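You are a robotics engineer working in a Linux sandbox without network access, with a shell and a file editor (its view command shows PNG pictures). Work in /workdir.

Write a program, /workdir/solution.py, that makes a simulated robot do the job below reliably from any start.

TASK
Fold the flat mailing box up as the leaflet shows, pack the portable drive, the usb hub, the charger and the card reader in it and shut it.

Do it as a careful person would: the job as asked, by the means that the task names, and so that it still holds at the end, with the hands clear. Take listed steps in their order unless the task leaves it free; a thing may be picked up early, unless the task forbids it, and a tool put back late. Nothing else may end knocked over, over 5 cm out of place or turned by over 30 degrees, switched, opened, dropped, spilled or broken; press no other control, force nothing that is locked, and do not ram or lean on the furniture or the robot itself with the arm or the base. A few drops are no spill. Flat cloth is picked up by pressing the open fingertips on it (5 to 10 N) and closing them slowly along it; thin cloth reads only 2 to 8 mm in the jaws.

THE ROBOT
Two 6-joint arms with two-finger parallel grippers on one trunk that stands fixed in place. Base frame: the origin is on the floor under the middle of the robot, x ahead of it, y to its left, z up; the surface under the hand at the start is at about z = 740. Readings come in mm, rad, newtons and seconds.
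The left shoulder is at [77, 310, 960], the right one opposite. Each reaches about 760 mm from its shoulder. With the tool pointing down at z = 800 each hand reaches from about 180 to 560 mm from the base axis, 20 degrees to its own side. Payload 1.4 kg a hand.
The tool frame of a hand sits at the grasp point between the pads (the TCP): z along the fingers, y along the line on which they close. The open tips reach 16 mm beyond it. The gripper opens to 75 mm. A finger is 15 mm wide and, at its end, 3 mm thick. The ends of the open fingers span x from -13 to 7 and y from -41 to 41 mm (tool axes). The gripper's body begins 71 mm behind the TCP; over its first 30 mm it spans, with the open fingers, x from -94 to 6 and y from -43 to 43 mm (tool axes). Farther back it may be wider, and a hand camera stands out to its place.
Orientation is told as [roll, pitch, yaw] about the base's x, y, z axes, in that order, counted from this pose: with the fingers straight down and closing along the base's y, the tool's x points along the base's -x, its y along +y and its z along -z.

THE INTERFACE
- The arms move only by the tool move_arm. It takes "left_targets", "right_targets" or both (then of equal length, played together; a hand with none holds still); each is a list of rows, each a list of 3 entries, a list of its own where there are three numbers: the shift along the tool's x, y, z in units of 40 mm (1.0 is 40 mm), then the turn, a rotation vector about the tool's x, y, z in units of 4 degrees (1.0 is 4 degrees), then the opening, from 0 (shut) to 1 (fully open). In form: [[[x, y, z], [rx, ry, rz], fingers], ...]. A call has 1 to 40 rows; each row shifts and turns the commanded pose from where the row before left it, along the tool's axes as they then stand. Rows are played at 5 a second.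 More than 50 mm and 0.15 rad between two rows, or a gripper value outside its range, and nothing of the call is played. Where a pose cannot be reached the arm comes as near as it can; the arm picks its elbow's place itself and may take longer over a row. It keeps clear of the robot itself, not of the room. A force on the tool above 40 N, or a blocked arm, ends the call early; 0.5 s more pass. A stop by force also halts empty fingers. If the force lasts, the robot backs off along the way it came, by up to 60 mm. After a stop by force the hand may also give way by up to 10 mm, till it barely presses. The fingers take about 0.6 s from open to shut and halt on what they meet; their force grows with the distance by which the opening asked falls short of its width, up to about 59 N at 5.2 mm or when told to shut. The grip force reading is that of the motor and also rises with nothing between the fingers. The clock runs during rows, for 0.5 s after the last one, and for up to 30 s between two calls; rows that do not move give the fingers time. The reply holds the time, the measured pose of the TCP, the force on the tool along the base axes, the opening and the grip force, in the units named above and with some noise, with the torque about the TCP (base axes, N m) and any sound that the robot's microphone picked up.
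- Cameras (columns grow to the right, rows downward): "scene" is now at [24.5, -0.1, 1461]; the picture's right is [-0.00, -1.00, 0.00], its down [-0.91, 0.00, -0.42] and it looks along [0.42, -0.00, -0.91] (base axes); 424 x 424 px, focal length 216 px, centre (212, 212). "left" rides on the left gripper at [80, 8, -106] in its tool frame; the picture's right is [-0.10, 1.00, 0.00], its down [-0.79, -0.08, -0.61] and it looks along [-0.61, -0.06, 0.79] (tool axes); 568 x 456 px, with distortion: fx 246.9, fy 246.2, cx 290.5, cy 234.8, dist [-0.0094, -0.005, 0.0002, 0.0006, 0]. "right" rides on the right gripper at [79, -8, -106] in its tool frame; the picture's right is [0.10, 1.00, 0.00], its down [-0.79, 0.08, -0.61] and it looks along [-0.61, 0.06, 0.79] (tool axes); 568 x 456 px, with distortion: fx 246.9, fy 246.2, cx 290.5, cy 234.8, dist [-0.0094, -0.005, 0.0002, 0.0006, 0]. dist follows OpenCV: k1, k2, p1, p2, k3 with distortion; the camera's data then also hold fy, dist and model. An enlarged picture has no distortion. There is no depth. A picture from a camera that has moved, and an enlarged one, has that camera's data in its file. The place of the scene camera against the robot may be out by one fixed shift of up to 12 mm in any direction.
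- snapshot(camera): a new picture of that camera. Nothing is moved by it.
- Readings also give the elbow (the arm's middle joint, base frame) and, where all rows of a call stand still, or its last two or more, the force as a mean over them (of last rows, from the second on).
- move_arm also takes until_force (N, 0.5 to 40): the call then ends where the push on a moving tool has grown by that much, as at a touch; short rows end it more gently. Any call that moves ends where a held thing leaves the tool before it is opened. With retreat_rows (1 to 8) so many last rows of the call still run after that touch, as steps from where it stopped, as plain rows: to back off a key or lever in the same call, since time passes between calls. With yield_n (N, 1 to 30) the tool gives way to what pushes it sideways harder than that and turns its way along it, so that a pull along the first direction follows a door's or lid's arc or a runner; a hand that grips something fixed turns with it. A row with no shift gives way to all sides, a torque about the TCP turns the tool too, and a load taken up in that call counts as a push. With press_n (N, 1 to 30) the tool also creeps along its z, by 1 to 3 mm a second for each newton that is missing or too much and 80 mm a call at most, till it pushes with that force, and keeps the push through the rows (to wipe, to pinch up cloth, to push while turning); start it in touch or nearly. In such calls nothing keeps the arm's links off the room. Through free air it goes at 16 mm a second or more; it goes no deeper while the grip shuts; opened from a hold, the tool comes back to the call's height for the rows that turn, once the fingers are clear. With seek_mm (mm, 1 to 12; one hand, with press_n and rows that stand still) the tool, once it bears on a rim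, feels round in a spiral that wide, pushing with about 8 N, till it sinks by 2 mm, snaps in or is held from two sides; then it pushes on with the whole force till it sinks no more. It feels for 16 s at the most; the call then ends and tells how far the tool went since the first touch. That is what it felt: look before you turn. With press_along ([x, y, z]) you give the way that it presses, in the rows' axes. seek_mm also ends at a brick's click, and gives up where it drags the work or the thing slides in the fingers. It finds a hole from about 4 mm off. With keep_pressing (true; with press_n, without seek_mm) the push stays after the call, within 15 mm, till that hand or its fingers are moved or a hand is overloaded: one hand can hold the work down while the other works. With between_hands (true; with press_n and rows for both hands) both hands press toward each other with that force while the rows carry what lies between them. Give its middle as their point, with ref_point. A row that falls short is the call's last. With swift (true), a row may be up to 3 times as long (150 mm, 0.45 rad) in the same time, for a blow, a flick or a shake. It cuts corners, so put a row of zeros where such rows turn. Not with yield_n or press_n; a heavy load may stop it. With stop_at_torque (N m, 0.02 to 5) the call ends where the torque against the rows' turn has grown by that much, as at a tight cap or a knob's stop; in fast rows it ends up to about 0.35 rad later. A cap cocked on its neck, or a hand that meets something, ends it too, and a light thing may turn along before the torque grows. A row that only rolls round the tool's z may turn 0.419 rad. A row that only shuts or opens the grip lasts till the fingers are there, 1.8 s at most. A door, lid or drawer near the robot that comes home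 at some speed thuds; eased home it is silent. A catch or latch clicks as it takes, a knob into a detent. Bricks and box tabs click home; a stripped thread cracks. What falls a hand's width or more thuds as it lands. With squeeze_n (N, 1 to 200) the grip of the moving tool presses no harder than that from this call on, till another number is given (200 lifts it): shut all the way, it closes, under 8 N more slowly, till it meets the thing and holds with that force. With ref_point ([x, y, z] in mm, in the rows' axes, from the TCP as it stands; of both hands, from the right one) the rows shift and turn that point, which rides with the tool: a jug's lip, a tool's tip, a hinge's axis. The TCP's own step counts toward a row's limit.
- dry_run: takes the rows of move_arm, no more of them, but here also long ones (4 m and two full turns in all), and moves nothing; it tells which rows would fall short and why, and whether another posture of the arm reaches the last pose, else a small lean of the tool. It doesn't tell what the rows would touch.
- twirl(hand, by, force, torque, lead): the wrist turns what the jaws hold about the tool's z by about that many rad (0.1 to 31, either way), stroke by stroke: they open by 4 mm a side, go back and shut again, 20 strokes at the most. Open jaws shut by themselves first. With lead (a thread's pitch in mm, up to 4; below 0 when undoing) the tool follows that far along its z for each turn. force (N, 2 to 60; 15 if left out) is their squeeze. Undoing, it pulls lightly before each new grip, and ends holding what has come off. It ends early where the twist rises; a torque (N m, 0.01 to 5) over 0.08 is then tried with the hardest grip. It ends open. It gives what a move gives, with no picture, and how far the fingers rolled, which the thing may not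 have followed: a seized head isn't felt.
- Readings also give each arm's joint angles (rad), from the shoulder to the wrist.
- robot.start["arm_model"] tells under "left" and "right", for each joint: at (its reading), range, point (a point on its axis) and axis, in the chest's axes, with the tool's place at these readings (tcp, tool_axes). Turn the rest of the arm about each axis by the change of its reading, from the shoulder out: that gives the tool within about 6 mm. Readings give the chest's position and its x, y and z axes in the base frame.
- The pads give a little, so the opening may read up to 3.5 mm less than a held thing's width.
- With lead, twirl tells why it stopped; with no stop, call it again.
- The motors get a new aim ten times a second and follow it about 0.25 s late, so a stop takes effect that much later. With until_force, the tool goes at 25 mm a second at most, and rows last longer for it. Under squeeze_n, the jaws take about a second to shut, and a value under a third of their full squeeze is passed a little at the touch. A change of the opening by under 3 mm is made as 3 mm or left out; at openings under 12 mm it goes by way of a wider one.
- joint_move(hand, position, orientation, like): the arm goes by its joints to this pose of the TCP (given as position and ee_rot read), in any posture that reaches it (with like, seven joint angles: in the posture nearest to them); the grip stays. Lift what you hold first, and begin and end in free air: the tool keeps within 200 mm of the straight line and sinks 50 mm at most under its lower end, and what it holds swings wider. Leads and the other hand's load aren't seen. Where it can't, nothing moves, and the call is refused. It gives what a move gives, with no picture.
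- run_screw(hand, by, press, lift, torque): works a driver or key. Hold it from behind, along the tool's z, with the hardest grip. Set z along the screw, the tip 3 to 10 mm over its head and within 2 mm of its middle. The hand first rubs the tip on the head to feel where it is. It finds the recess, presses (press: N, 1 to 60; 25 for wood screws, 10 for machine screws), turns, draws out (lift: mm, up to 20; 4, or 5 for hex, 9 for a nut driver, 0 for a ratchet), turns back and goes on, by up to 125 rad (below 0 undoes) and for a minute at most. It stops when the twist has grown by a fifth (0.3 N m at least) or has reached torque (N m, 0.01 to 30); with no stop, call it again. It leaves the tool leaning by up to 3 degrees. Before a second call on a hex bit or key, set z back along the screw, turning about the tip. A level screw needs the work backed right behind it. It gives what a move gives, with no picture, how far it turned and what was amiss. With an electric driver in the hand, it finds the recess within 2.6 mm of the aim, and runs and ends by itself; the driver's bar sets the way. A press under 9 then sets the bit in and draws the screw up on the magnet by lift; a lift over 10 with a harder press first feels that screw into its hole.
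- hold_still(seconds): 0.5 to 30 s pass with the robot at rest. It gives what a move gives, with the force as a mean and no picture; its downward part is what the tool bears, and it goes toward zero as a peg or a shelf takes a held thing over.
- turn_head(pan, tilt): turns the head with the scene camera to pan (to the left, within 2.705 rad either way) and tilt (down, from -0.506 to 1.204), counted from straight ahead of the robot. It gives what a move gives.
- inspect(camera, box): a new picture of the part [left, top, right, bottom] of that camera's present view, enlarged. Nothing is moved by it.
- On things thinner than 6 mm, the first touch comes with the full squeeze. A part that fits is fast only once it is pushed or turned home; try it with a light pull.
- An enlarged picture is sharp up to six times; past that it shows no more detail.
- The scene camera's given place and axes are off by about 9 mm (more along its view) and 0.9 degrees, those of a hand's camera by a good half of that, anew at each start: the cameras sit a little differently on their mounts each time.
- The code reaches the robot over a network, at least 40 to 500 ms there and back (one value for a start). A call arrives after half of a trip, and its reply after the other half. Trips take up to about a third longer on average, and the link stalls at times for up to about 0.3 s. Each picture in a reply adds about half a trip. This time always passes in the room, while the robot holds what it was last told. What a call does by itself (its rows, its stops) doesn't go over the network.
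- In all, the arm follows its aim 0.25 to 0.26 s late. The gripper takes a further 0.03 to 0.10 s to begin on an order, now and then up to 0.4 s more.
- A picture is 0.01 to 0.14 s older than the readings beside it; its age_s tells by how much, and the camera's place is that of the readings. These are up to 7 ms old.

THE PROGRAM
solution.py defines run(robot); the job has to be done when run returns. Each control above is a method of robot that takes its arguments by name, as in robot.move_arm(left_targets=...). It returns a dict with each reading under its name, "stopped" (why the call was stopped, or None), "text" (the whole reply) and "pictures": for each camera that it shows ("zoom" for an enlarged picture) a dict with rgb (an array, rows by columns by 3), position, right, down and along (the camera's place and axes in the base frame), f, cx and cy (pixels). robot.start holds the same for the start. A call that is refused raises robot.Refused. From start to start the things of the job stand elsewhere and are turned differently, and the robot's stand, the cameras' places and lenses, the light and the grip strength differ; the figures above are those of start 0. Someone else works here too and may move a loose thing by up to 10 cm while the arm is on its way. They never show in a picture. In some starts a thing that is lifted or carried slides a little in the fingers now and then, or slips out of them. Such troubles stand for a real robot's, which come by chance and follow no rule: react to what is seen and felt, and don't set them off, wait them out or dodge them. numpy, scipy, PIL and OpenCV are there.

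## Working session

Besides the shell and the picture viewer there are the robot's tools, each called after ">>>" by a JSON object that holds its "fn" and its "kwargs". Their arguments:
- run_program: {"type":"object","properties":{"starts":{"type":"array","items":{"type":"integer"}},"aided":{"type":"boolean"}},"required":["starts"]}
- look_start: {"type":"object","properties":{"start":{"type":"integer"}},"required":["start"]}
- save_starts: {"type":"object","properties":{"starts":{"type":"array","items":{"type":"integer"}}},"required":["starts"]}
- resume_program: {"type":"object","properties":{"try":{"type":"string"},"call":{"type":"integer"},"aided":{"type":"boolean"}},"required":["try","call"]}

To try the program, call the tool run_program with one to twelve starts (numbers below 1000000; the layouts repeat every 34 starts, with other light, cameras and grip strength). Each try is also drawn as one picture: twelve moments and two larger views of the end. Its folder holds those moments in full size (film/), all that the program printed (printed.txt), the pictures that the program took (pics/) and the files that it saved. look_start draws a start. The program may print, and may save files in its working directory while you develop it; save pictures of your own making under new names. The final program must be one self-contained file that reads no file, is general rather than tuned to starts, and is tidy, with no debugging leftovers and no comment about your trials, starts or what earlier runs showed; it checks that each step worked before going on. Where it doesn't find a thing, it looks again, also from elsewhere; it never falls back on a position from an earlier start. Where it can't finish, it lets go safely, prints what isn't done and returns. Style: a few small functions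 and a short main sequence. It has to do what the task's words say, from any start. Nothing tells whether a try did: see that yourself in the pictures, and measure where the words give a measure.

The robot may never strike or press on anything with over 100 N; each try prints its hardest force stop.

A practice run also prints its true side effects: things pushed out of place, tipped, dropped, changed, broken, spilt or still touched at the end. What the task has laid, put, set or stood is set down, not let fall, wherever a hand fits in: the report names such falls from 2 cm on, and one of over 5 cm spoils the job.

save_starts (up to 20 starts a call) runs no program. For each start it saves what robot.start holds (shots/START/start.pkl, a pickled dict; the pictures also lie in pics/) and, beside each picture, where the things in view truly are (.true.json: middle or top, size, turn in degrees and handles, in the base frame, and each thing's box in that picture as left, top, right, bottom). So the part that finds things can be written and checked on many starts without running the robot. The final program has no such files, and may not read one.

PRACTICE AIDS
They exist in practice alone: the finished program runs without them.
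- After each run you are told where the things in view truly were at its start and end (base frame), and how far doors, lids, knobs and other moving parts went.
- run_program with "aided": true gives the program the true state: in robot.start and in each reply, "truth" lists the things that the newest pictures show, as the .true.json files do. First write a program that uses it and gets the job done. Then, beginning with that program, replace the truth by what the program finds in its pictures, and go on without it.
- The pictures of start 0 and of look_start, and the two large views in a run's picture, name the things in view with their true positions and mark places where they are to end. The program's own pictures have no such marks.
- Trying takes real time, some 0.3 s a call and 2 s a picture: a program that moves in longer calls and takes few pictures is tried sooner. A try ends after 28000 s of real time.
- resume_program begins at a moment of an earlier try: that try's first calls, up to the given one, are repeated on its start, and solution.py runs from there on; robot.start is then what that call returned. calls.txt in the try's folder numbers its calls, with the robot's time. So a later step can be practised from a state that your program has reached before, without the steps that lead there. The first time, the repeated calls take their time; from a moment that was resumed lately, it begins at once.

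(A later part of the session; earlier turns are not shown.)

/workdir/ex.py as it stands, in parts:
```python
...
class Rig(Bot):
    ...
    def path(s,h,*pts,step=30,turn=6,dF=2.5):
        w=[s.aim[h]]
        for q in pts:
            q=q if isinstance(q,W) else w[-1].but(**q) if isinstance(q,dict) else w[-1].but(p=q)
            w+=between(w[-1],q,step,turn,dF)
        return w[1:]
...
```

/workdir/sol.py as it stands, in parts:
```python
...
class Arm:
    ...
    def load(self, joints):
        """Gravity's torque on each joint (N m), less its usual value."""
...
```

>>> {"fn": "run_program", "kwargs": {"starts": [10,13,15,17], "aided": true}}

```text
start 10: the program ran to its end; ended at 1093 s after 918 calls; force stops 0; side effects: none; picture: runs/101_start10/film.png
truly, at the start (base frame, mm): flat mailing box middle [342.0, -123.0, 741.0], turned -63.0 degrees; portable drive middle [321.0, 105.0, 748.0], turned 22.0 degrees; flat mailing box inside top [344.0, -122.0, 743.0], turned -63.0 degrees; usb hub middle [197.0, 65.0, 749.0], turned -1.0 degrees; charger middle [240.0, -370.0, 750.0], turned -116.0 degrees; card reader middle [490.0, -347.0, 748.0], turned 153.0 degrees; flat mailing box left side middle [286.0, -12.0, 741.0], turned to 0.0 degrees (shut 90.0, open 0.0); flat mailing box left front ear middle [200.0, -56.0, 741.0], turned to -0.0 degrees (shut 90.0, open 0.0); flat mailing box left back ear middle [370.0, 30.0, 741.0], turned to 0.0 degrees (shut 90.0, open 0.0); flat mailing box right front ear middle [313.0, -277.0, 741.0], turned to -0.0 degrees (shut 90.0, open 0.0); flat mailing box wall top middle [235.0, -177.0, 741.0], turned to -0.0 degrees (shut 90.0, open 0.0); flat mailing box front wall middle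 [259.0, -165.0, 741.0], turned to -0.0 degrees (shut 90.0, open 0.0); flat mailing box inner wall middle [213.0, -189.0, 741.0], turned to 0.0 degrees (shut 90.0, open 0.0); flat mailing box right side middle [399.0, -233.0, 741.0], turned to 0.0 degrees (shut 90.0, open 0.0); flat mailing box back wall middle [426.0, -80.0, 741.0], turned to -0.0 degrees (shut 90.0, open 0.0); flat mailing box left lid wing middle [456.0, 64.0, 741.0], turned to 0.0 degrees (shut 90.0, open 0.0)
truly, at the end (base frame, mm): flat mailing box middle [377.0, 70.0, 741.0], turned -179.0 degrees; flat mailing box inside top [377.0, 69.0, 743.0], turned -179.0 degrees; usb hub middle [418.0, 99.0, 752.0], turned -90.0 degrees; key brush middle [195.0, 395.0, 781.0], turned -90.0 degrees; air bulb middle [195.0, 335.0, 784.0], turned -90.0 degrees; lens pen middle [195.0, 455.0, 773.0], turned -90.0 degrees; kit tray middle [376.0, 490.0, 753.0], turned -90.0 degrees; purple cloth middle [419.0, 242.0, 759.0], its own corners [[470.0, 165.0, 747.0], [438.0, 208.0, 741.0], [526.0, 256.0, 741.0], [286.0, 324.0, 741.0]], 34% lying open; flat mailing box wall top middle [376.0, 139.0, 787.0], turned to 76.0 degrees (shut 90.0, open 0.0); flat mailing box front wall middle [376.0, 142.0, 764.0], turned to 89.6 degrees (shut 90.0, open 0.0); flat mailing box inner wall middle [376.0, 135.0, 766.0], turned to 102.8 degrees (shut 90.0, open 0.0); flat mailing box lid flap middle [376.0, 130.0, 763.0], turned to 84.8 degrees (shut 90.0, open 0.0); flat mailing box right side middle [275.0, 69.0, 764.0], turned to 89.7 degrees (shut 90.0, open 0.0); flat mailing box right lid wing middle [281.0, 64.0, 767.0], turned to 93.1 degrees (shut 90.0, open 0.0); flat mailing box lid middle [377.0, 63.0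, 784.0], turned to 94.9 degrees (shut 90.0, open 0.0); flat mailing box left lid wing middle [473.0, 66.0, 767.0], turned to 93.6 degrees (shut 90.0, open 0.0)
truly, parts that move: flat mailing box left side turns from 90 (shut) to 0 (open) degrees: 0 at the start, 0 to 150.7 on the way, 91.5 at the end; flat mailing box left front ear turns from 90 (shut) to 0 (open) degrees: -0 at the start, -39.7 to 154.5 on the way, 89.6 at the end; flat mailing box left back ear turns from 90 (shut) to 0 (open) degrees: 0 at the start, -39.7 to 172.1 on the way, 91.5 at the end; flat mailing box right front ear turns from 90 (shut) to 0 (open) degrees: -0 at the start, -36.4 to 151.8 on the way, 89.6 at the end; flat mailing box wall top turns from 90 (shut) to 0 (open) degrees: -0 at the start, -0 to 80.5 on the way, 76 at the end; flat mailing box front wall turns from 90 (shut) to 0 (open) degrees: -0 at the start, -0 to 101.6 on the way, 89.6 at the end; flat mailing box inner wall turns from 90 (shut) to 0 (open) degrees: 0 at the start, 0 to 115 on the way, 102.8 at the end; flat mailing box right side turns from 90 (shut) to 0 (open) degrees: 0 at the start, 0 to 149.8 on the way, 89.7 at the end
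work -1 [ 351. -100.    0.]
moving the usb hub: it is not where it was
moving the usb hub: it is not where it was
591 roll_front:1268 r[-73 -70 3] lag[4 0 4] F[0 1 12] o9.1 IW=100 WT=80  heard: click, click
ALL DONE
end t=1092 calls=918 real=1901 cpu=55

start 13: the program ran to its end; ended at 1136 s after 625 calls; force stops 0; side effects: none; picture: runs/101_start13/film.png
truly, at the start (base frame, mm): flat mailing box middle [476.0, -56.0, 741.0], turned -113.0 degrees; portable drive middle [370.0, 134.0, 748.0], turned 114.0 degrees; flat mailing box inside top [477.0, -56.0, 743.0], turned -113.0 degrees; usb hub middle [629.0, 132.0, 749.0], turned -132.0 degrees; charger middle [471.0, -308.0, 750.0], turned -42.0 degrees; card reader middle [605.0, -327.0, 748.0], turned 110.0 degrees; key brush middle [345.0, 445.0, 781.0], turned -90.0 degrees; air bulb middle [345.0, 385.0, 784.0], turned -90.0 degrees; lens pen middle [345.0, 505.0, 773.0], turned -90.0 degrees; supply tester middle [270.0, -760.0, 751.0], turned -176.0 degrees; wide supply plug middle [126.0, -756.0, 745.0], turned 165.0 degrees; screwdriver middle [35.0, -760.0, 751.0], turned -178.0 degrees; purple cloth middle [546.0, 296.0, 760.0], its own corners [[492.0, 222.0, 742.0], [560.0, 270.0, 741.0], [671.0, 291.0, 741.0], [440.0, 378.0, 741.0]], 31% lying open; kit tray middle [526.0, 540.0, 753.0], turned -90.0 degrees; flat mailing box left front ear middle [435.0, 96.0, 741.0], turned to -0.0 degrees (shut 90.0, open 0.0)
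truly, at the end (base frame, mm): flat mailing box middle [381.0, 65.0, 741.0], turned -179.0 degrees; portable drive middle [420.0, 40.0, 751.0], turned -89.0 degrees; flat mailing box inside top [381.0, 64.0, 743.0], turned -179.0 degrees; usb hub middle [420.0, 96.0, 752.0], turned 91.0 degrees; charger middle [328.0, 35.0, 753.0], turned -90.0 degrees; key brush middle [345.0, 445.0, 781.0], turned -90.0 degrees; air bulb middle [345.0, 385.0, 784.0], turned -90.0 degrees; lens pen middle [345.0, 505.0, 773.0], turned -90.0 degrees; flat mailing box wall top middle [380.0, 134.0, 787.0], turned to 89.5 degrees (shut 90.0, open 0.0); flat mailing box front wall middle [380.0, 137.0, 764.0], turned to 89.4 degrees (shut 90.0, open 0.0); flat mailing box inner wall middle [380.0, 130.0, 764.0], turned to 89.6 degrees (shut 90.0, open 0.0); flat mailing box lid flap middle [380.0, 126.0, 764.0], turned to 85.0 degrees (shut 90.0, open 0.0); purple cloth middle [546.0, 296.0, 760.0], its own corners [[492.0, 222.0, 742.0], [560.0, 270.0, 741.0], [671.0, 291.0, 741.0], [440.0, 378.0, 741.0]], 31% lying open; flat mailing box right side middle [279.0, 64.0, 764.0], turned to 89.7 degrees (shut 90.0, open 0.0); flat mailing box right lid wing middle [285.0, 59.0, 767.0], turned to 94.5 degrees (shut 90.0, open 0.0); kit tray middle [526.0, 540.0, 753.0], turned -90.0 degrees
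truly, parts that move: flat mailing box left front ear turns from 90 (shut) to 0 (open) degrees: -0 at the start, -48.3 to 154.3 on the way, 89.6 at the end; flat mailing box right front ear turns from 90 (shut) to 0 (open) degrees: -0 at the start, -45.5 to 151.1 on the way, 89.6 at the end; flat mailing box right side turns from 90 (shut) to 0 (open) degrees: 0 at the start, 0 to 152.5 on the way, 89.7 at the end; flat mailing box right back ear turns from 90 (shut) to 0 (open) degrees: 0 at the start, -45.5 to 172.1 on the way, 89.4 at the end; flat mailing box front wall turns from 90 (shut) to 0 (open) degrees: -0 at the start, -0 to 96.6 on the way, 89.4 at the end; flat mailing box wall top turns from 90 (shut) to 0 (open) degrees: -0 at the start, -0 to 98.6 on the way, 89.5 at the end; flat mailing box inner wall turns from 90 (shut) to 0 (open) degrees: 0 at the start, 0 to 110.8 on the way, 89.6 at the end; flat mailing box back wall turns from 90 (shut) to 0 (open) degrees: -0 at the start, -1.6 to 90.7 on the way, 87.4 at the end
work -1 [391. -50.   0.]
folding the front wall up: the left hand is not where it should be
   TROUBLE in play: a pose was out of reach
371 roll_front:1268 r[-68 -68 7] lag[-1 -2 0] F[0 0 11] o9.0 IW=96 WT=85  heard: click, click
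ALL DONE
end t=1136 calls=625 real=1786 cpu=46

start 15: the program ran to its end; ended at 887 s after 637 calls; force stops 0; side effects: none; picture: runs/101_start15/film.png
truly, at the start (base frame, mm): flat mailing box middle [317.0, 21.0, 741.0], turned -103.0 degrees; portable drive middle [298.0, 230.0, 748.0], turned 75.0 degrees; flat mailing box inside top [318.0, 21.0, 743.0], turned -103.0 degrees; usb hub middle [450.0, 219.0, 749.0], turned 99.0 degrees; charger middle [370.0, -261.0, 750.0], turned 59.0 degrees; card reader middle [460.0, -225.0, 748.0], turned 5.0 degrees; flat mailing box right back ear middle [379.0, -121.0, 741.0], turned to 0.0 degrees (shut 90.0, open 0.0); flat mailing box left side middle [345.0, 142.0, 741.0], turned to 0.0 degrees (shut 90.0, open 0.0); flat mailing box right side middle [288.0, -100.0, 741.0], turned to 0.0 degrees (shut 90.0, open 0.0); flat mailing box left front ear middle [251.0, 164.0, 741.0], turned to -0.0 degrees (shut 90.0, open 0.0); flat mailing box left back ear middle [436.0, 120.0, 741.0], turned to 0.0 degrees (shut 90.0, open 0.0); flat mailing box right lid wing middle [471.0, -133.0, 741.0], turned to 0.0 degrees (shut 90.0, open 0.0); purple cloth middle [396.0, 346.0, 760.0], its own corners [[342.0, 272.0, 742.0], [410.0, 319.0, 741.0], [521.0, 341.0, 741.0], [291.0, 427.0, 741.0]], 31% lying open; flat mailing box back wall middle [408.0, -1.0, 741.0], turned to -0.0 degrees (shut 90.0, open 0.0); flat mailing box right front ear middle [194.0, -77.0, 741.0], turned to -0.0 degrees (shut 90.0, open 0.0); flat mailing box front wall middle [225.0, 43.0, 741.0], turned to -0.0 degrees (shut 90.0, open 0.0)
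truly, at the end (base frame, mm): flat mailing box middle [385.0, 78.0, 741.0], turned -179.0 degrees; portable drive middle [423.0, 54.0, 751.0], turned -89.0 degrees; flat mailing box inside top [385.0, 76.0, 743.0], turned -179.0 degrees; usb hub middle [423.0, 111.0, 752.0], turned -89.0 degrees; air bulb middle [195.0, 435.0, 784.0], turned -90.0 degrees; key brush middle [195.0, 495.0, 781.0], turned -90.0 degrees; purple cloth middle [396.0, 346.0, 760.0], its own corners [[342.0, 272.0, 742.0], [410.0, 319.0, 741.0], [521.0, 341.0, 741.0], [291.0, 427.0, 741.0]], 31% lying open; lens pen middle [195.0, 555.0, 773.0], turned -90.0 degrees; flat mailing box wall top middle [384.0, 147.0, 787.0], turned to 87.9 degrees (shut 90.0, open 0.0); kit tray middle [376.0, 590.0, 753.0], turned -90.0 degrees; flat mailing box front wall middle [384.0, 150.0, 764.0], turned to 89.4 degrees (shut 90.0, open 0.0); flat mailing box inner wall middle [384.0, 143.0, 765.0], turned to 91.1 degrees (shut 90.0, open 0.0); flat mailing box lid flap middle [384.0, 138.0, 766.0], turned to 85.8 degrees (shut 90.0, open 0.0); flat mailing box right side middle [284.0, 76.0, 764.0], turned to 89.7 degrees (shut 90.0, open 0.0); flat mailing box right lid wing middle [290.0, 71.0, 768.0], turned to 93.7 degrees (shut 90.0, open 0.0); flat mailing box lid middle [386.0, 71.0, 785.0], turned to 93.8 degrees (shut 90.0, open 0.0)
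truly, parts that move: flat mailing box right back ear turns from 90 (shut) to 0 (open) degrees: 0 at the start, -76.9 to 172 on the way, 90.7 at the end; flat mailing box left side turns from 90 (shut) to 0 (open) degrees: 0 at the start, 0 to 152.8 on the way, 91.5 at the end; flat mailing box right side turns from 90 (shut) to 0 (open) degrees: 0 at the start, 0 to 161 on the way, 89.7 at the end; flat mailing box left front ear turns from 90 (shut) to 0 (open) degrees: -0 at the start, -46.8 to 157.4 on the way, 89.6 at the end; flat mailing box left back ear turns from 90 (shut) to 0 (open) degrees: 0 at the start, -46.7 to 172 on the way, 89.5 at the end; flat mailing box right lid wing turns from 90 (shut) to 0 (open) degrees: 0 at the start, 0 to 172 on the way, 93.7 at the end; flat mailing box back wall turns from 90 (shut) to 0 (open) degrees: -0 at the start, -1.4 to 90.6 on the way, 87.3 at the end; flat mailing box right front ear turns from 90 (shut) to 0 (open) degrees: -0 at the start, -76.9 to 153.3 on the way, 89.6 at the end
work -1 [351. -25.   0.]
375 roll_front:1268 r[-70 -67 5] lag[1 -3 2] F[0 0 11] o8.8 IW=98 WT=82  heard: click, click
ALL DONE
end t=887 calls=637 real=1472 cpu=40

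start 17: the program ran to its end; ended at 947 s after 598 calls; force stops 0; side effects: none; picture: runs/101_start17/film.png
truly, at the start (base frame, mm): flat mailing box middle [449.0, 10.0, 741.0], turned -86.0 degrees; portable drive middle [434.0, 242.0, 748.0], turned -88.0 degrees; flat mailing box inside top [451.0, 10.0, 743.0], turned -86.0 degrees; usb hub middle [649.0, 206.0, 749.0], turned 96.0 degrees; charger middle [385.0, -172.0, 750.0], turned 3.0 degrees; card reader middle [557.0, -185.0, 748.0], turned -113.0 degrees; flat mailing box left front ear middle [344.0, 127.0, 741.0], turned to -0.0 degrees (shut 90.0, open 0.0); flat mailing box left side middle [441.0, 134.0, 741.0], turned to 0.0 degrees (shut 90.0, open 0.0); flat mailing box right front ear middle [362.0, -120.0, 741.0], turned to -0.0 degrees (shut 90.0, open 0.0); flat mailing box left back ear middle [534.0, 141.0, 741.0], turned to 0.0 degrees (shut 90.0, open 0.0); flat mailing box inner wall middle [304.0, 0.0, 741.0], turned to 0.0 degrees (shut 90.0, open 0.0); flat mailing box wall top middle [330.0, 2.0, 741.0], turned to -0.0 degrees (shut 90.0, open 0.0); flat mailing box front wall middle [355.0, 4.0, 741.0], turned to -0.0 degrees (shut 90.0, open 0.0); flat mailing box right side middle [458.0, -114.0, 741.0], turned to 0.0 degrees (shut 90.0, open 0.0); purple cloth middle [496.0, 396.0, 760.0], its own corners [[442.0, 322.0, 742.0], [510.0, 369.0, 741.0], [621.0, 391.0, 741.0], [391.0, 477.0, 741.0]], 31% lying open; flat mailing box back wall middle [543.0, 17.0, 741.0], turned to -0.0 degrees (shut 90.0, open 0.0)
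truly, at the end (base frame, mm): flat mailing box middle [385.0, 56.0, 741.0], turned -179.0 degrees; flat mailing box inside top [386.0, 54.0, 743.0], turned -179.0 degrees; usb hub middle [424.0, 87.0, 752.0], turned -89.0 degrees; air bulb middle [295.0, 485.0, 784.0], turned -90.0 degrees; key brush middle [295.0, 545.0, 781.0], turned -90.0 degrees; lens pen middle [295.0, 605.0, 773.0], turned -90.0 degrees; purple cloth middle [496.0, 396.0, 760.0], its own corners [[442.0, 322.0, 742.0], [510.0, 369.0, 741.0], [621.0, 391.0, 741.0], [391.0, 477.0, 741.0]], 31% lying open; flat mailing box wall top middle [384.0, 125.0, 787.0], turned to 87.5 degrees (shut 90.0, open 0.0); supply tester middle [220.0, -660.0, 751.0], turned -176.0 degrees; flat mailing box front wall middle [384.0, 128.0, 764.0], turned to 89.4 degrees (shut 90.0, open 0.0); flat mailing box inner wall middle [384.0, 121.0, 765.0], turned to 91.6 degrees (shut 90.0, open 0.0); flat mailing box lid flap middle [384.0, 116.0, 762.0], turned to 84.4 degrees (shut 90.0, open 0.0); wide supply plug middle [76.0, -656.0, 745.0], turned 165.0 degrees; flat mailing box right side middle [284.0, 54.0, 764.0], turned to 89.7 degrees (shut 90.0, open 0.0); flat mailing box right lid wing middle [290.0, 49.0, 766.0], turned to 93.1 degrees (shut 90.0, open 0.0); flat mailing box lid middle [386.0, 49.0, 783.0], turned to 95.2 degrees (shut 90.0, open 0.0)
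truly, parts that move: flat mailing box left front ear turns from 90 (shut) to 0 (open) degrees: -0 at the start, -40.5 to 149.6 on the way, 89.6 at the end; flat mailing box left side turns from 90 (shut) to 0 (open) degrees: 0 at the start, 0 to 151 on the way, 91.5 at the end; flat mailing box right front ear turns from 90 (shut) to 0 (open) degrees: -0 at the start, -33.2 to 159.7 on the way, 89.6 at the end; flat mailing box left back ear turns from 90 (shut) to 0 (open) degrees: 0 at the start, -40.5 to 172 on the way, 89.5 at the end; flat mailing box inner wall turns from 90 (shut) to 0 (open) degrees: 0 at the start, 0 to 110.7 on the way, 91.6 at the end; flat mailing box wall top turns from 90 (shut) to 0 (open) degrees: -0 at the start, -0 to 98.5 on the way, 87.5 at the end; flat mailing box front wall turns from 90 (shut) to 0 (open) degrees: -0 at the start, -0 to 102.9 on the way, 89.4 at the end; flat mailing box right side turns from 90 (shut) to 0 (open) degrees: 0 at the start, 0 to 149 on the way, 89.7 at the end
work 1 [391.  25.   0.]
357 roll_front:1268 r[-69 -69 5] lag[0 -1 2] F[2 1 11] o9.0 IW=91 WT=90 @393,23,1 tilt1  heard: click, click
ALL DONE
end t=947 calls=598 real=1520 cpu=42
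```

```bash
cd /workdir; grep -E "roll_front|squeeze_double|hold_down" runs/101_start10/trace.txt | sed -n '/squeeze/,/roll_front:127[0-9]/p' | head -22 | cut -c1-170; echo; grep -E -A14 "squeeze_double" runs/101_start17/trace.txt | head -18 | cut -c1-170; echo; grep -E -B6 -A16 "front wall up: the left" runs/101_start13/trace.txt | cut -c1-250
```

```text
541 squeeze_double_wall:1249 r[-52 -70 3] lag[6 0 3] F[2 0 1] o50.4 RS=88 GAP9
542 squeeze_double_wall:1251 r[-55 -71 3] lag[9 1 3] F[2 1 1] o39.9 IW=102 GAP10
543 squeeze_double_wall:1251 r[-58 -71 3] lag[12 1 3] F[2 0 1] o31.8 IW=106 LS=88 GAP10
544 squeeze_double_wall:1254 r[-67 -71 5] lag[6 1 2] F[-5 -3 0] o8.4 IW=113 GAP10
545 squeeze_double_wall:1254 r[-68 -70 5] lag[-1 0 2] F[2 0 0] o8.4 IW=115 WT=65 GAP8
546 squeeze_double_wall:1254 r[-68 -70 5] lag[-1 0 2] F[1 1 0] o8.4  GAP8
547 roll_front:1264 l[21 115 79] lag[1 0 1] F[1 -1 -1] @354,-102,2 
550 hold_down:988 l[-68 80 54] lag[1 -3 5] F[0 0 -1]  
551 hold_down:989 l[-72 85 41] lag[5 -8 9] F[-1 0 26]  
552 roll_front:1268 r[-71 -69 3] lag[2 -1 4] F[0 0 8] o8.8 IW=113 WT=67 
553 roll_front:1268 r[-71 -67 3] lag[2 -3 4] F[2 0 9] o9.1 IW=105 WT=75 
554 roll_front:1268 r[-71 -68 3] lag[2 -2 4] F[1 0 9] o9.1  
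555 roll_front:1268 r[-71 -67 3] lag[2 -3 4] F[1 -1 10] o8.4  
556 roll_front:1268 r[-71 -67 3] lag[3 -3 4] F[2 1 11] o8.8  
557 roll_front:1268 r[-71 -67 3] lag[3 -3 4] F[2 -2 10] o9.1 IW=104 WT=77 
558 roll_front:1268 r[-72 -67 3] lag[3 -3 4] F[1 -1 10] o9.1  
559 roll_front:1268 r[-72 -67 2] lag[3 -3 5] F[1 0 9] o9.1  
560 roll_front:1268 r[-72 -67 3] lag[3 -3 4] F[1 0 11] o8.4  
561 roll_front:1268 r[-72 -67 3] lag[3 -3 4] F[2 1 11] o8.8 IW=102 WT=79 
562 roll_front:1268 r[-72 -67 2] lag[3 -3 5] F[1 0 12] o9.1  
563 roll_front:1268 r[-72 -68 2] lag[3 -2 5] F[1 -1 10] o9.1  
564 roll_front:1268 r[-72 -68 2] lag[3 -2 5] F[2 1 11] o9.1  

347 squeeze_double_wall:1249 r[-46 -72 6] lag[0 2 0] F[3 0 4] o50.8 RFE=90 IW=57 GAP14
348 squeeze_double_wall:1251 r[-47 -72 7] lag[1 2 -1] F[2 0 1] o40.1 FW=90 GAP12
349 squeeze_double_wall:1251 r[-48 -72 7] lag[2 2 -1] F[1 -1 2] o32.5 IW=60 GAP13
350 squeeze_double_wall:1254 r[-66 -73 9] lag[5 3 -2] F[-2 -1 2] o8.4 RS=88 IW=110 WT=70 GAP13
351 squeeze_double_wall:1254 r[-68 -72 10] lag[-1 2 -3] F[2 3 1] o8.4  GAP13
352 squeeze_double_wall:1254 r[-68 -72 10] lag[-1 2 -3] F[2 1 2] o8.4  GAP13
353 roll_front:1264 l[19 114 78] lag[3 1 2] F[-1 -1 -2] @393,23,1 
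355 hold_down:988 l[-67 79 57] lag[0 -2 3] F[1 0 1]  
356 hold_down:989 l[-71 83 44] lag[4 -6 7] F[-1 2 29]  
357 roll_front:1268 r[-69 -69 5] lag[0 -1 2] F[2 1 11] o9.0 IW=91 WT=90 @393,23,1 tilt1  heard: click, click
358 roll_front:1268 r[-69 -69 5] lag[0 -1 2] F[0 0 10] o9.2 IW=89 WT=91 
359 roll_front:1268 r[-68 -70 5] lag[-1 0 2] F[0 0 10] o9.2  
360 roll_front:1269 r[-68 -70 7] lag[-1 0 0] F[0 0 -1] o9.2 l[-67 90 91] lag[0 0 -1] F[1 0 -2]  
362 roll_front:1271 r[-69 -71 7] lag[0 1 0] F[1 0 0] o19.1  
363 roll_front:1272 r[-67 -72 78] lag[-2 2 -1] F[0 0 -1] o45.1  
365 t585 LOOK q0.86 [390.5  26.2   1.2] true-[ 2.5 -4.2 -0.2] FW=85(nan) 0.2s
367 HOVER portable drive q0.55 [429.5 244.5   2.2] d[ 0.   0.  -0.8] err[-2 -2  0]
368 HOVER usb hub q0.54 [645.5 213.    8.2] d[ 2.   1.  -0.8] err[-1  3  2]

314 come_down:1005 l[-3 103 25] lag[3 1 -5] F[-1 0 0] o38.0  
315 grip_wall:1031 l[-2 102 25] lag[2 2 -4] F[0 0 0] o2.0 @392,-69,1 
316 grip_wall:1034 l[-2 102 25] lag[2 2 -4] F[1 0 1] o2.0  
317 raise_front:1192 l[4 102 136] lag[4 2 0] F[2 -1 0] o2.0 LS=57 FW=40 BW=-2 @395,-57,0 tilt29 
318 raise_front:1193 l[-25 105 73] lag[6 -1 0] F[-3 1 10] o2.0 LS=92 LFE=88 FW=48 @373,-63,-6 tilt48 
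319 raise_front:1194 l[20 97 46] lag[-20 6 -26] F[1 1 9] o1.9 LS=81 LFE=80 FW=41 BW=11 @407,-75,0 tilt11 
folding the front wall up: the left hand is not where it should be
   TROUBLE in play: a pose was out of reach
320 let_go:729 l[25 99 75] lag[0 0 0] F[3 -2 0] o74.8 BW=4  left hand out of reach, approached as far as the arm can: row 6 (row 6: joint 4 at its end (1 is at the shoulder); short by 18.0 mm and 0.0 rad)
324 t608 LOOK q0.73 [408.  -74.5  -0.1] true-[-2.  -0.5  0.1] FW=40(40) 0.3s
326 come_down:1005 l[2 102 25] lag[-2 2 -2] F[1 0 1] o37.8  
327 grip_wall:1031 l[2 102 25] lag[-2 2 -2] F[-1 0 1] o2.1 LS=84 @406,-77,0 
328 grip_wall:1034 l[2 102 25] lag[-2 2 -2] F[0 0 2] o2.1  
329 slide_box:1056 l[-16 126 26] lag[-2 2 -3] F[2 -1 1] o2.1 @387,-54,0 
330 release_wall:1039 l[3 103 83] lag[-3 1 -5] F[1 -1 0] o30.1  
332 t622 LOOK q0.60 [388.  -55.5   0.3] true-[-1.   1.5 -0.3]  0.2s
334 hold_down:988 l[42 12 14] lag[0 0 -2] F[1 1 0]  
335 hold_down:989 l[40 16 -1] lag[2 -4 3] F[-3 3 27]  
337 come_down:1005 r[-158 -71 53] lag[2 1 2] F[1 -1 0]  
338 roll_inner_wall:1237 r[-136 -69 66] lag[6 -1 -1] F[-4 1 3] FW=48 
339 roll_inner_wall:1239 r[-67 -71 89] lag[-5 1 -1] F[-4 -1 -1] o49.7 RFE=89 IW=5 WT=6 LS=81 FW=88 LFE=89 @389,-56,0 
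340 lead_inner_wall:1224 r[-55 -70 83] lag[-5 0 -1] F[-3 -1 2] o49.6 RFE=100 IW=9 WT=10 FW=93 LFE=105 
341 lead_inner_wall:1224 r[-46 -70 80] lag[-3 0 -3] F[-3 0 4] o49.5 RFE=112 IW=12 WT=16 LS=79 FW=95 LFE=123 
```

View /workdir/runs/101_start10/film.png

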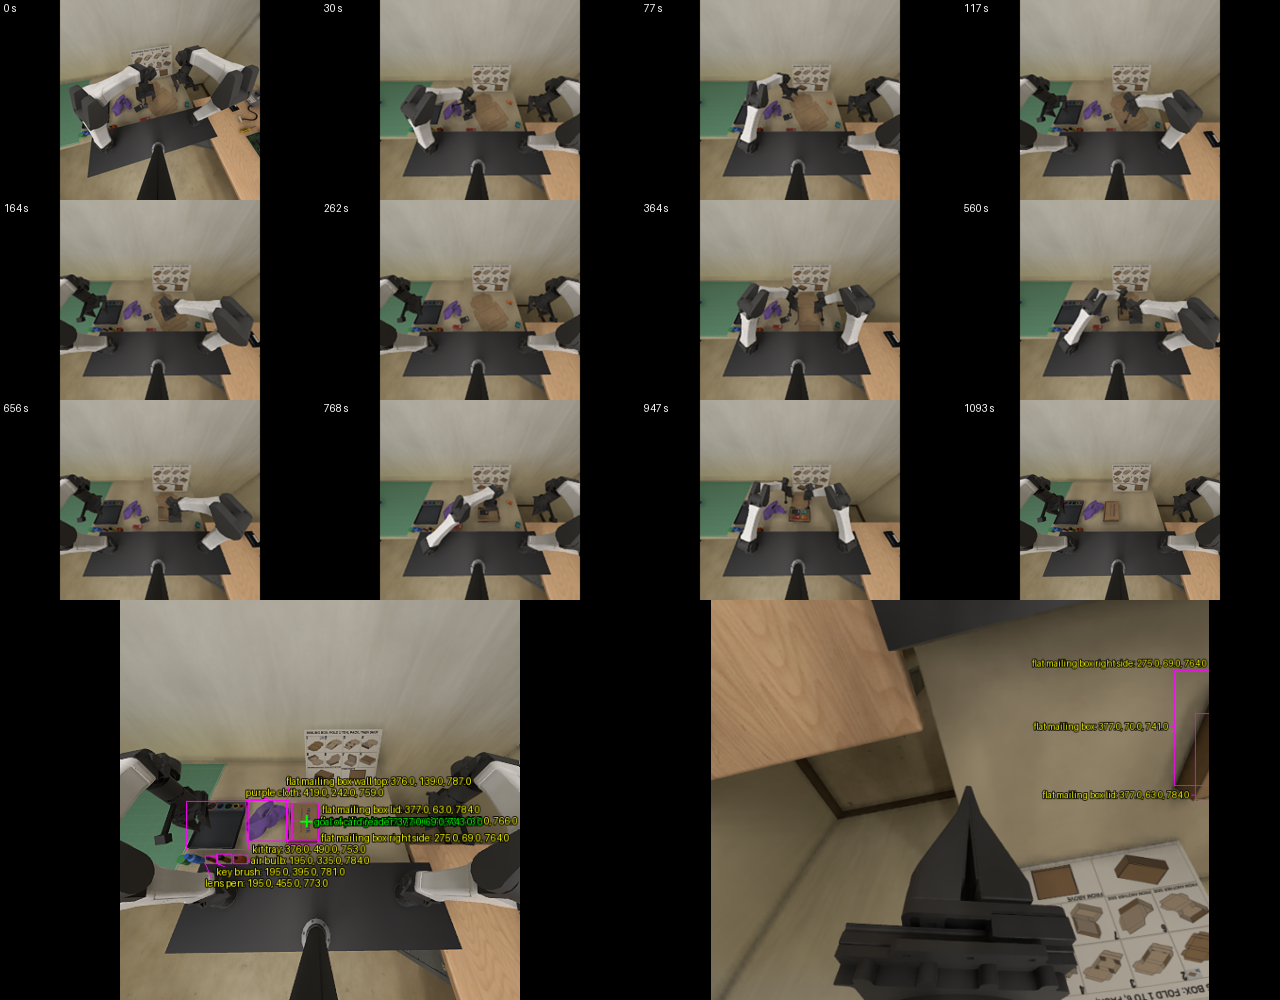

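```bash
cd /workdir && python3 - <<'EOF'
import sys,pickle; sys.path.insert(0,'/workdir')
from sol import *
L=pickle.load(open('runs/101_start10/looks.pkl','rb')); last=None
for l in L:
    c=l['T'].get('purple cloth')
    if c and c.get('centre')!=last: last=c['centre']; print(l['unknown'],l['place'],c['centre'],[k for k in c.items() if 'corner' in k[0]])
EOF
for r in 101_start1{0,3,5,7} 100_start1{0,2,4} 098_start{9,12}; do echo $r; grep -B2 -A2 -m1 "raise_front" runs/$r/trace.txt | tail -4| cut -c1-140; done
```

```text
() [ 342. -123.   27.] [396.0, 246.0, 760.0] [('corners', [[342.0, 172.0, 742.0], [521.0, 241.0, 741.0], [395.0, 357.0, 742.0], [290.0, 328.0, 741.0]]), ('own_corners', [[342.0, 172.0, 742.0], [410.0, 220.0, 741.0], [521.0, 241.0, 741.0], [290.0, 328.0, 741.0]])]
() [342. -99.   1.] [396.0, 247.0, 760.0] [('corners', [[344.0, 171.0, 743.0], [521.0, 241.0, 741.0], [395.0, 357.0, 741.0], [289.0, 328.0, 741.0]]), ('own_corners', [[344.0, 171.0, 743.0], [410.0, 220.0, 741.0], [521.0, 241.0, 741.0], [289.0, 328.0, 741.0]])]
() [341. -99.   1.] [397.0, 236.0, 758.0] [('corners', [[366.0, 127.0, 741.0], [521.0, 241.0, 741.0], [395.0, 358.0, 741.0], [286.0, 333.0, 741.0]]), ('own_corners', [[380.0, 122.0, 741.0], [406.0, 207.0, 741.0], [521.0, 241.0, 741.0], [286.0, 333.0, 741.0]])]
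() [377.  59. -89.] [419.0, 242.0, 759.0] [('corners', [[443.0, 138.0, 771.0], [526.0, 256.0, 741.0], [376.0, 363.0, 744.0], [286.0, 324.0, 741.0]]), ('own_corners', [[476.0, 154.0, 749.0], [437.0, 208.0, 741.0], [526.0, 256.0, 741.0], [286.0, 324.0, 741.0]])]
101_start10
490 grip_wall:1034 l[-2 105 17] lag[2 -1 3] F[-2 1 0] o2.1  
491 raise_front:1192 l[43 104 133] lag[3 -1 3] F[1 -1 0] o2.1 LS=81 FW=2 WT=2 @412,-102,2 tilt45 
492 raise_front:1193 l[17 106 70] lag[3 -2 3] F[-2 0 7] o2.1 LS=85 LFE=89 FW=88 RFE=89 @386,-102,-1 tilt88 
493 raise_front:1194 l[0 104 19] lag[0 0 1] F[-2 1 1] o2.1 LS=83 LFE=79 FW=42 RFE=78 @356,-105,0 tilt1 
101_start13
306 grip_wall:1034 l[-3 102 23] lag[3 1 -2] F[-2 2 1] o2.0  
307 raise_front:1192 l[8 101 136] lag[5 2 0] F[1 0 0] o2.0 LS=79 FW=2 @419,-63,4 tilt45 
308 raise_front:1193 l[-22 104 65] lag[8 0 9] F[-1 1 6] o2.0 LS=82 LFE=89 FW=86 RFE=88 @385,-59,3 tilt86 
309 raise_front:1194 l[-1 101 24] lag[1 3 -4] F[1 0 1] o2.0 LFE=80 FW=41 RFE=78 @392,-65,1 tilt1 
101_start15
324 grip_wall:1034 l[-3 104 17] lag[3 -1 3] F[-2 0 2] o2.1  
325 raise_front:1192 l[44 103 134] lag[4 1 2] F[2 0 -2] o2.1 LS=80 FW=2 @409,-18,2 tilt45 
326 raise_front:1193 l[17 105 69] lag[4 -2 4] F[-2 1 7] o2.1 LS=84 LFE=89 FW=88 RFE=89 @383,-19,-1 tilt88 
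327 raise_front:1194 l[-1 104 19] lag[1 0 1] F[0 1 0] o2.1 LFE=80 FW=41 RFE=79 @352,-19,0 
101_start17
295 grip_wall:1034 l[-3 102 17] lag[3 1 3] F[1 0 2] o2.1  
296 raise_front:1192 l[7 75 135] lag[3 0 1] F[1 -1 0] o2.1 LS=79 FW=2 @417,-6,3 tilt45 
297 raise_front:1193 l[-21 77 68] lag[5 -2 6] F[-2 1 8] o2.1 LS=84 LFE=89 FW=87 RFE=89 @385,-6,0 tilt87 
298 raise_front:1194 l[0 103 20] lag[0 1 0] F[0 0 0] o2.1 LFE=79 FW=40 RFE=81 @395,19,0 tilt1 
100_start10
523 grip_wall:1027 l[0 104 19] lag[0 -1 1] F[-1 1 1] o2.1  
524 raise_front:1183 l[47 105 134] lag[1 -2 2] F[1 0 1] o2.1 @413,-100,1 tilt45 
525 raise_front:1184 l[21 107 72] lag[1 -4 2] F[-2 1 7] o2.1 LFE=89 FW=88 RFE=89 @391,-100,0 tilt88 
526 raise_front:1185 l[1 105 20] lag[-1 -1 0] F[-1 1 1] o2.1 LFE=79 FW=41 RFE=78 @353,-102,0 
100_start12
390 grip_wall:1027 l[-2 106 20] lag[2 -3 0] F[1 0 2] o2.2  
391 raise_front:1183 l[48 100 136] lag[2 4 0] F[0 0 0] o2.2 LS=81 FW=2 @416,-28,1 tilt45 
392 raise_front:1184 l[19 104 70] lag[4 0 3] F[-1 0 6] o2.2 LS=86 LFE=89 FW=87 RFE=89 @385,-24,-3 tilt87 
393 raise_front:1185 l[0 104 20] lag[0 0 0] F[-1 1 0] o2.2 LFE=81 FW=41 RFE=79 @353,-24,-1 
100_start14
408 grip_wall:1027 l[-2 104 17] lag[2 -1 3] F[0 0 1] o2.1  
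409 raise_front:1183 l[3 104 134] lag[4 0 2] F[1 -1 -2] o2.1  
410 raise_front:1184 l[-23 105 72] lag[3 -1 1] F[-1 1 6] o2.1  
411 raise_front:1185 l[0 105 20] lag[0 -1 1] F[-3 1 0] o2.1  
098_start9
284 grip_wall:1009 l[-3 104 17] lag[3 0 4] F[-1 0 1] o2.1  
285 raise_front:1163 l[6 103 133] lag[3 1 3] F[1 -1 0] o2.1 LS=80 FW=2 @417,20,2 tilt45 
286 raise_front:1164 l[-23 104 66] lag[5 -1 7] F[-1 -1 5] o2.1 LS=85 LFE=89 FW=88 RFE=89 @384,20,-2 tilt88 
287 raise_front:1165 l[0 103 17] lag[0 1 3] F[-2 1 1] o2.1 LFE=79 FW=41 RFE=80 @396,19,-1 
098_start12
298 grip_wall:1009 l[-2 106 19] lag[2 -2 1] F[-1 0 1] o2.2  
299 raise_front:1163 l[48 101 136] lag[1 3 0] F[1 0 -1] o2.2 LS=80 FW=3 @417,-24,2 tilt44 
300 raise_front:1164 l[20 104 71] lag[4 -1 3] F[-2 0 8] o2.2 LS=84 LFE=89 FW=88 RFE=89 @387,-23,-2 tilt88 
301 raise_front:1165 l[0 103 20] lag[0 1 0] F[0 0 1] o2.2 LFE=82 FW=42 RFE=80 @353,-23,-1 
```

```bash
cd /workdir && sed -n '/^564 roll_front/,/^59[4-9] /p' runs/101_start10/trace.txt | cut -c1-170; for r in 101_start1{3,5} 100_start1{0,2,4} 098_start{9,12} 095_start{1,2,3,7}; do echo $r; grep -A6 "squeeze_double_wall" runs/$r/trace.txt | tail -7 | grep -v "hold_down:98[8]\|l\[[12][0-9] 11" | cut -c1-140; done
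```

```text
564 roll_front:1268 r[-72 -68 2] lag[3 -2 5] F[2 1 11] o9.1  
565 roll_front:1269 r[-72 -69 4] lag[3 -1 3] F[1 0 -1] o9.1 l[-67 89 90] lag[0 1 0] F[0 0 -1] @353,-104,1 
567 roll_front:1271 r[-74 -70 5] lag[5 0 2] F[-1 -1 -1] o19.2 WT=77 
568 roll_front:1272 r[-72 -70 77] lag[3 0 0] F[-1 -1 -1] o74.9  
570 t659 LOOK q0.63 [ 350.  -101.     1.2] true-[ 2.  -3.  -0.2] FW=83(nan) 0.5s
572 hold_down:988 l[42 13 10] lag[0 -1 1] F[0 0 0]  
573 hold_down:989 l[36 18 -6] lag[6 -6 8] F[-1 0 24]  
575 come_down:1005 r[-60 -69 58] lag[5 -1 3] F[2 0 1] o50.0  GAP30
576 roll_inner_wall:1237 r[-48 -68 40] lag[1 -2 5] F[0 0 -1] o50.0  GAP18
577 roll_inner_wall:1239 r[-33 -63 26] lag[-7 -7 5] F[-1 0 0] o50.0  GAP9
578 lead_inner_wall:1224 r[-64 -75 14] lag[21 5 9] F[3 -1 0] o50.0  GAP14
579 squeeze_double_wall:1249 r[-65 -74 3] lag[19 4 3] F[3 1 5] o50.0 IW=105 WT=74 GAP13
580 squeeze_double_wall:1251 r[-66 -75 3] lag[20 5 3] F[1 0 2] o40.2 IW=106 GAP13
581 squeeze_double_wall:1251 r[-66 -74 3] lag[20 4 3] F[2 1 3] o32.5 @351,-103,1 GAP13
582 squeeze_double_wall:1254 r[-70 -73 4] lag[9 3 3] F[-4 0 2] o8.4  GAP12
583 squeeze_double_wall:1254 r[-71 -72 5] lag[2 2 2] F[3 4 0] o8.4 IW=108 WT=72 GAP10
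584 squeeze_double_wall:1254 r[-71 -72 5] lag[2 2 2] F[1 1 0] o8.4  GAP10
585 roll_front:1264 l[22 116 79] lag[0 -1 1] F[2 -1 -1] @348,-99,2 
588 hold_down:988 l[-68 79 56] lag[1 -2 3] F[1 0 1]  
589 hold_down:989 l[-71 84 41] lag[4 -7 9] F[1 -1 26]  
590 roll_front:1268 r[-73 -69 3] lag[5 -1 4] F[2 1 11] o8.8 IW=102 WT=78 @348,-99,2 tilt1 
591 roll_front:1268 r[-73 -70 3] lag[4 0 4] F[0 1 12] o9.1 IW=100 WT=80  heard: click, click
592 roll_front:1268 r[-73 -70 3] lag[4 0 4] F[0 2 11] o9.1  
593 roll_front:1269 r[-73 -70 4] lag[4 0 3] F[1 0 -1] o9.1 l[-66 88 91] lag[-1 2 -1] F[-1 0 0]  
595 roll_front:1271 r[-74 -71 4] lag[5 1 3] F[0 0 -1] o19.2  
101_start13
366 squeeze_double_wall:1254 r[-66 -69 9] lag[-3 -1 -2] F[3 2 1] o8.4  GAP33
370 hold_down:989 l[-67 82 44] lag[0 -5 6] F[-2 1 29] @387,-56,1 tilt1 
371 roll_front:1268 r[-68 -68 7] lag[-1 -2 0] F[0 0 11] o9.0 IW=96 WT=85  heard: click, click
372 roll_front:1268 r[-68 -68 6] lag[-1 -2 1] F[0 0 9] o9.2 IW=89 WT=91 
373 roll_front:1268 r[-68 -68 4] lag[-1 -2 3] F[0 0 8] o9.3 IW=88 WT=93 
101_start15
369 squeeze_double_wall:1254 r[-70 -69 7] lag[1 -1 0] F[1 2 1] o8.4  GAP21
374 hold_down:989 l[-75 83 44] lag[8 -6 6] F[0 1 28]  
375 roll_front:1268 r[-70 -67 5] lag[1 -3 2] F[0 0 11] o8.8 IW=98 WT=82  heard: click, click
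376 roll_front:1268 r[-70 -67 3] lag[1 -3 4] F[-1 0 10] o9.1 IW=89 WT=91 
377 roll_front:1268 r[-70 -67 2] lag[1 -3 5] F[0 0 10] o9.4  
100_start10
572 squeeze_double_wall:1245 r[-68 -70 10] lag[-1 0 -3] F[2 0 2] o8.4  GAP9
577 hold_down:989 l[-71 86 41] lag[4 -9 9] F[1 -1 27] @352,-101,1 tilt1 
578 roll_front:1259 r[-70 -68 8] lag[1 -2 -1] F[1 2 11] o9.1 IW=99 WT=82 @352,-101,1 tilt1  heard: click, click
579 roll_front:1259 r[-70 -68 7] lag[1 -2 0] F[0 0 7] o9.1 IW=92 WT=88 @352,-101,1 tilt1 
580 roll_front:1259 r[-70 -68 6] lag[1 -2 1] F[0 0 7] o9.4 IW=89 WT=92 
100_start12
439 squeeze_double_wall:1245 r[-69 -67 9] lag[0 -3 -2] F[2 2 -1] o8.4  GAP16
444 hold_down:989 l[-70 83 44] lag[3 -6 6] F[-1 0 27]  
445 roll_front:1259 r[-70 -66 7] lag[1 -4 0] F[1 1 10] o9.0 IW=99 WT=81 @350,-21,1 tilt1  heard: click, click
446 roll_front:1259 r[-69 -66 6] lag[0 -4 1] F[0 0 9] o9.2 IW=93 WT=88 
447 roll_front:1259 r[-69 -66 5] lag[1 -4 2] F[0 0 9] o9.2 IW=90 WT=91 
100_start14
456 squeeze_double_wall:1245 r[-66 -71 6] lag[-2 1 1] F[3 -1 0] o8.4  GAP13
460 hold_down:989 l[-71 82 42] lag[4 -5 8] F[-2 2 29]  
461 roll_front:1259 r[-70 -69 5] lag[1 -1 2] F[1 1 8] o9.0   heard: click, click
462 roll_front:1259 r[-70 -69 3] lag[1 -1 4] F[0 0 8] o9.0  
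463 roll_front:1259 r[-70 -69 3] lag[1 -1 4] F[0 0 10] o9.0  
098_start9
334 squeeze_double_wall:1225 r[-68 -69 11] lag[-1 -1 -4] F[2 3 2] o8.4  GAP10
337 hold_down:970 l[-65 77 57] lag[-2 0 2] F[1 1 0]  
338 hold_down:971 l[-69 82 44] lag[2 -5 7] F[2 0 29] @392,23,0 tilt1 
339 roll_front:1239 r[-70 -68 7] lag[1 -2 0] F[1 0 12] o8.8 IW=98 WT=82 @392,23,0 tilt1  heard: click, click
340 roll_front:1239 r[-70 -68 6] lag[1 -2 1] F[1 2 14] o9.1 IW=90 WT=91 @392,23,0 tilt1 
341 roll_front:1239 r[-70 -68 5] lag[1 -2 2] F[-1 0 10] o9.4 IW=88 WT=93 @392,23,0 tilt1 
098_start12
346 squeeze_double_wall:1225 r[-68 -69 10] lag[-1 -1 -3] F[2 2 2] o8.4  GAP18
349 hold_down:970 l[-65 78 58] lag[-2 -1 1] F[1 0 1]  
350 hold_down:971 l[-68 83 45] lag[1 -6 6] F[-1 0 27] @351,-22,0 tilt1 
351 roll_front:1239 r[-69 -68 8] lag[0 -2 -1] F[1 0 13] o9.0 IW=99 WT=82 @351,-22,0 tilt1  heard: click, click
352 roll_front:1239 r[-69 -68 7] lag[0 -2 0] F[2 1 11] o9.2 IW=91 WT=90 @351,-22,0 tilt1 
353 roll_front:1239 r[-69 -68 7] lag[0 -2 0] F[0 0 11] o9.2 @351,-22,0 tilt1 
095_start1
312 squeeze_double_wall:1221 r[-69 -69 10] lag[0 -1 -3] F[1 1 1] o8.5  GAP20
315 hold_down:966 l[-65 78 56] lag[-2 -1 3] F[-1 0 1]  
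316 hold_down:967 l[-67 81 44] lag[0 -4 6] F[1 0 29] @376,35,-1 tilt1 
317 roll_front:1235 r[-70 -67 7] lag[1 -3 0] F[0 1 14] o8.8 IW=95 WT=86 @376,35,-1 tilt1  heard: click, click
318 roll_front:1235 r[-70 -68 7] lag[1 -2 0] F[-1 -1 12] o9.2 IW=89 WT=92 @376,35,-1 tilt1 
319 roll_front:1235 r[-69 -67 4] lag[1 -3 3] F[1 -1 10] o9.4  
095_start2
364 squeeze_double_wall:1221 r[-65 -69 8] lag[-4 -1 -1] F[2 2 2] o8.5  GAP7
367 hold_down:966 l[-67 76 57] lag[0 1 2] F[0 -1 0]  
368 hold_down:967 l[-73 83 41] lag[6 -6 9] F[0 -1 28] @372,-84,1 tilt1 
369 roll_front:1235 r[-67 -68 5] lag[-2 -2 2] F[0 1 12] o8.8 IW=98 WT=83 @372,-84,1 tilt1  heard: click, click
370 roll_front:1235 r[-67 -67 4] lag[-2 -3 3] F[1 1 12] o9.2 IW=90 WT=90 @372,-84,1 tilt1 
371 roll_front:1235 r[-67 -67 3] lag[-2 -3 4] F[1 0 9] o9.4 @372,-84,1 tilt1 
095_start3
323 squeeze_double_wall:1221 r[-71 -73 8] lag[2 3 -1] F[0 1 1] o8.4  GAP2
326 hold_down:966 l[-66 81 55] lag[-1 -4 4] F[0 0 0]  
327 hold_down:967 l[-71 85 42] lag[4 -8 8] F[2 -1 27]  
328 roll_front:1235 r[-71 -70 4] lag[2 0 3] F[1 1 13] o9.0 IW=99 WT=82 @361,8,2 tilt1  heard: click, click
329 roll_front:1235 r[-72 -70 3] lag[3 0 4] F[1 0 10] o9.3 IW=91 WT=90 @361,8,2 tilt1 
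330 roll_front:1235 r[-71 -70 3] lag[3 0 4] F[0 1 9] o9.3 @360,8,2 tilt1 
095_start7
358 squeeze_double_wall:1221 r[-66 -69 9] lag[-3 -1 -2] F[4 1 3] o8.5  GAP3
361 hold_down:966 l[-67 80 57] lag[0 -3 2] F[1 0 0] @377,-85,2 tilt1 
362 hold_down:967 l[-72 85 42] lag[5 -8 8] F[2 0 28] @377,-85,2 tilt1 
363 roll_front:1235 r[-68 -67 6] lag[-1 -3 1] F[0 1 12] o9.0 IW=96 WT=84 @377,-86,2 tilt1  heard: click, click
364 roll_front:1235 r[-68 -67 5] lag[0 -3 2] F[0 1 11] o9.2 IW=89 WT=91 @377,-86,2 tilt1 
365 roll_front:1235 r[-69 -67 3] lag[1 -3 4] F[1 0 9] o9.5 IW=88 WT=93 @377,-86,2 tilt1 
```

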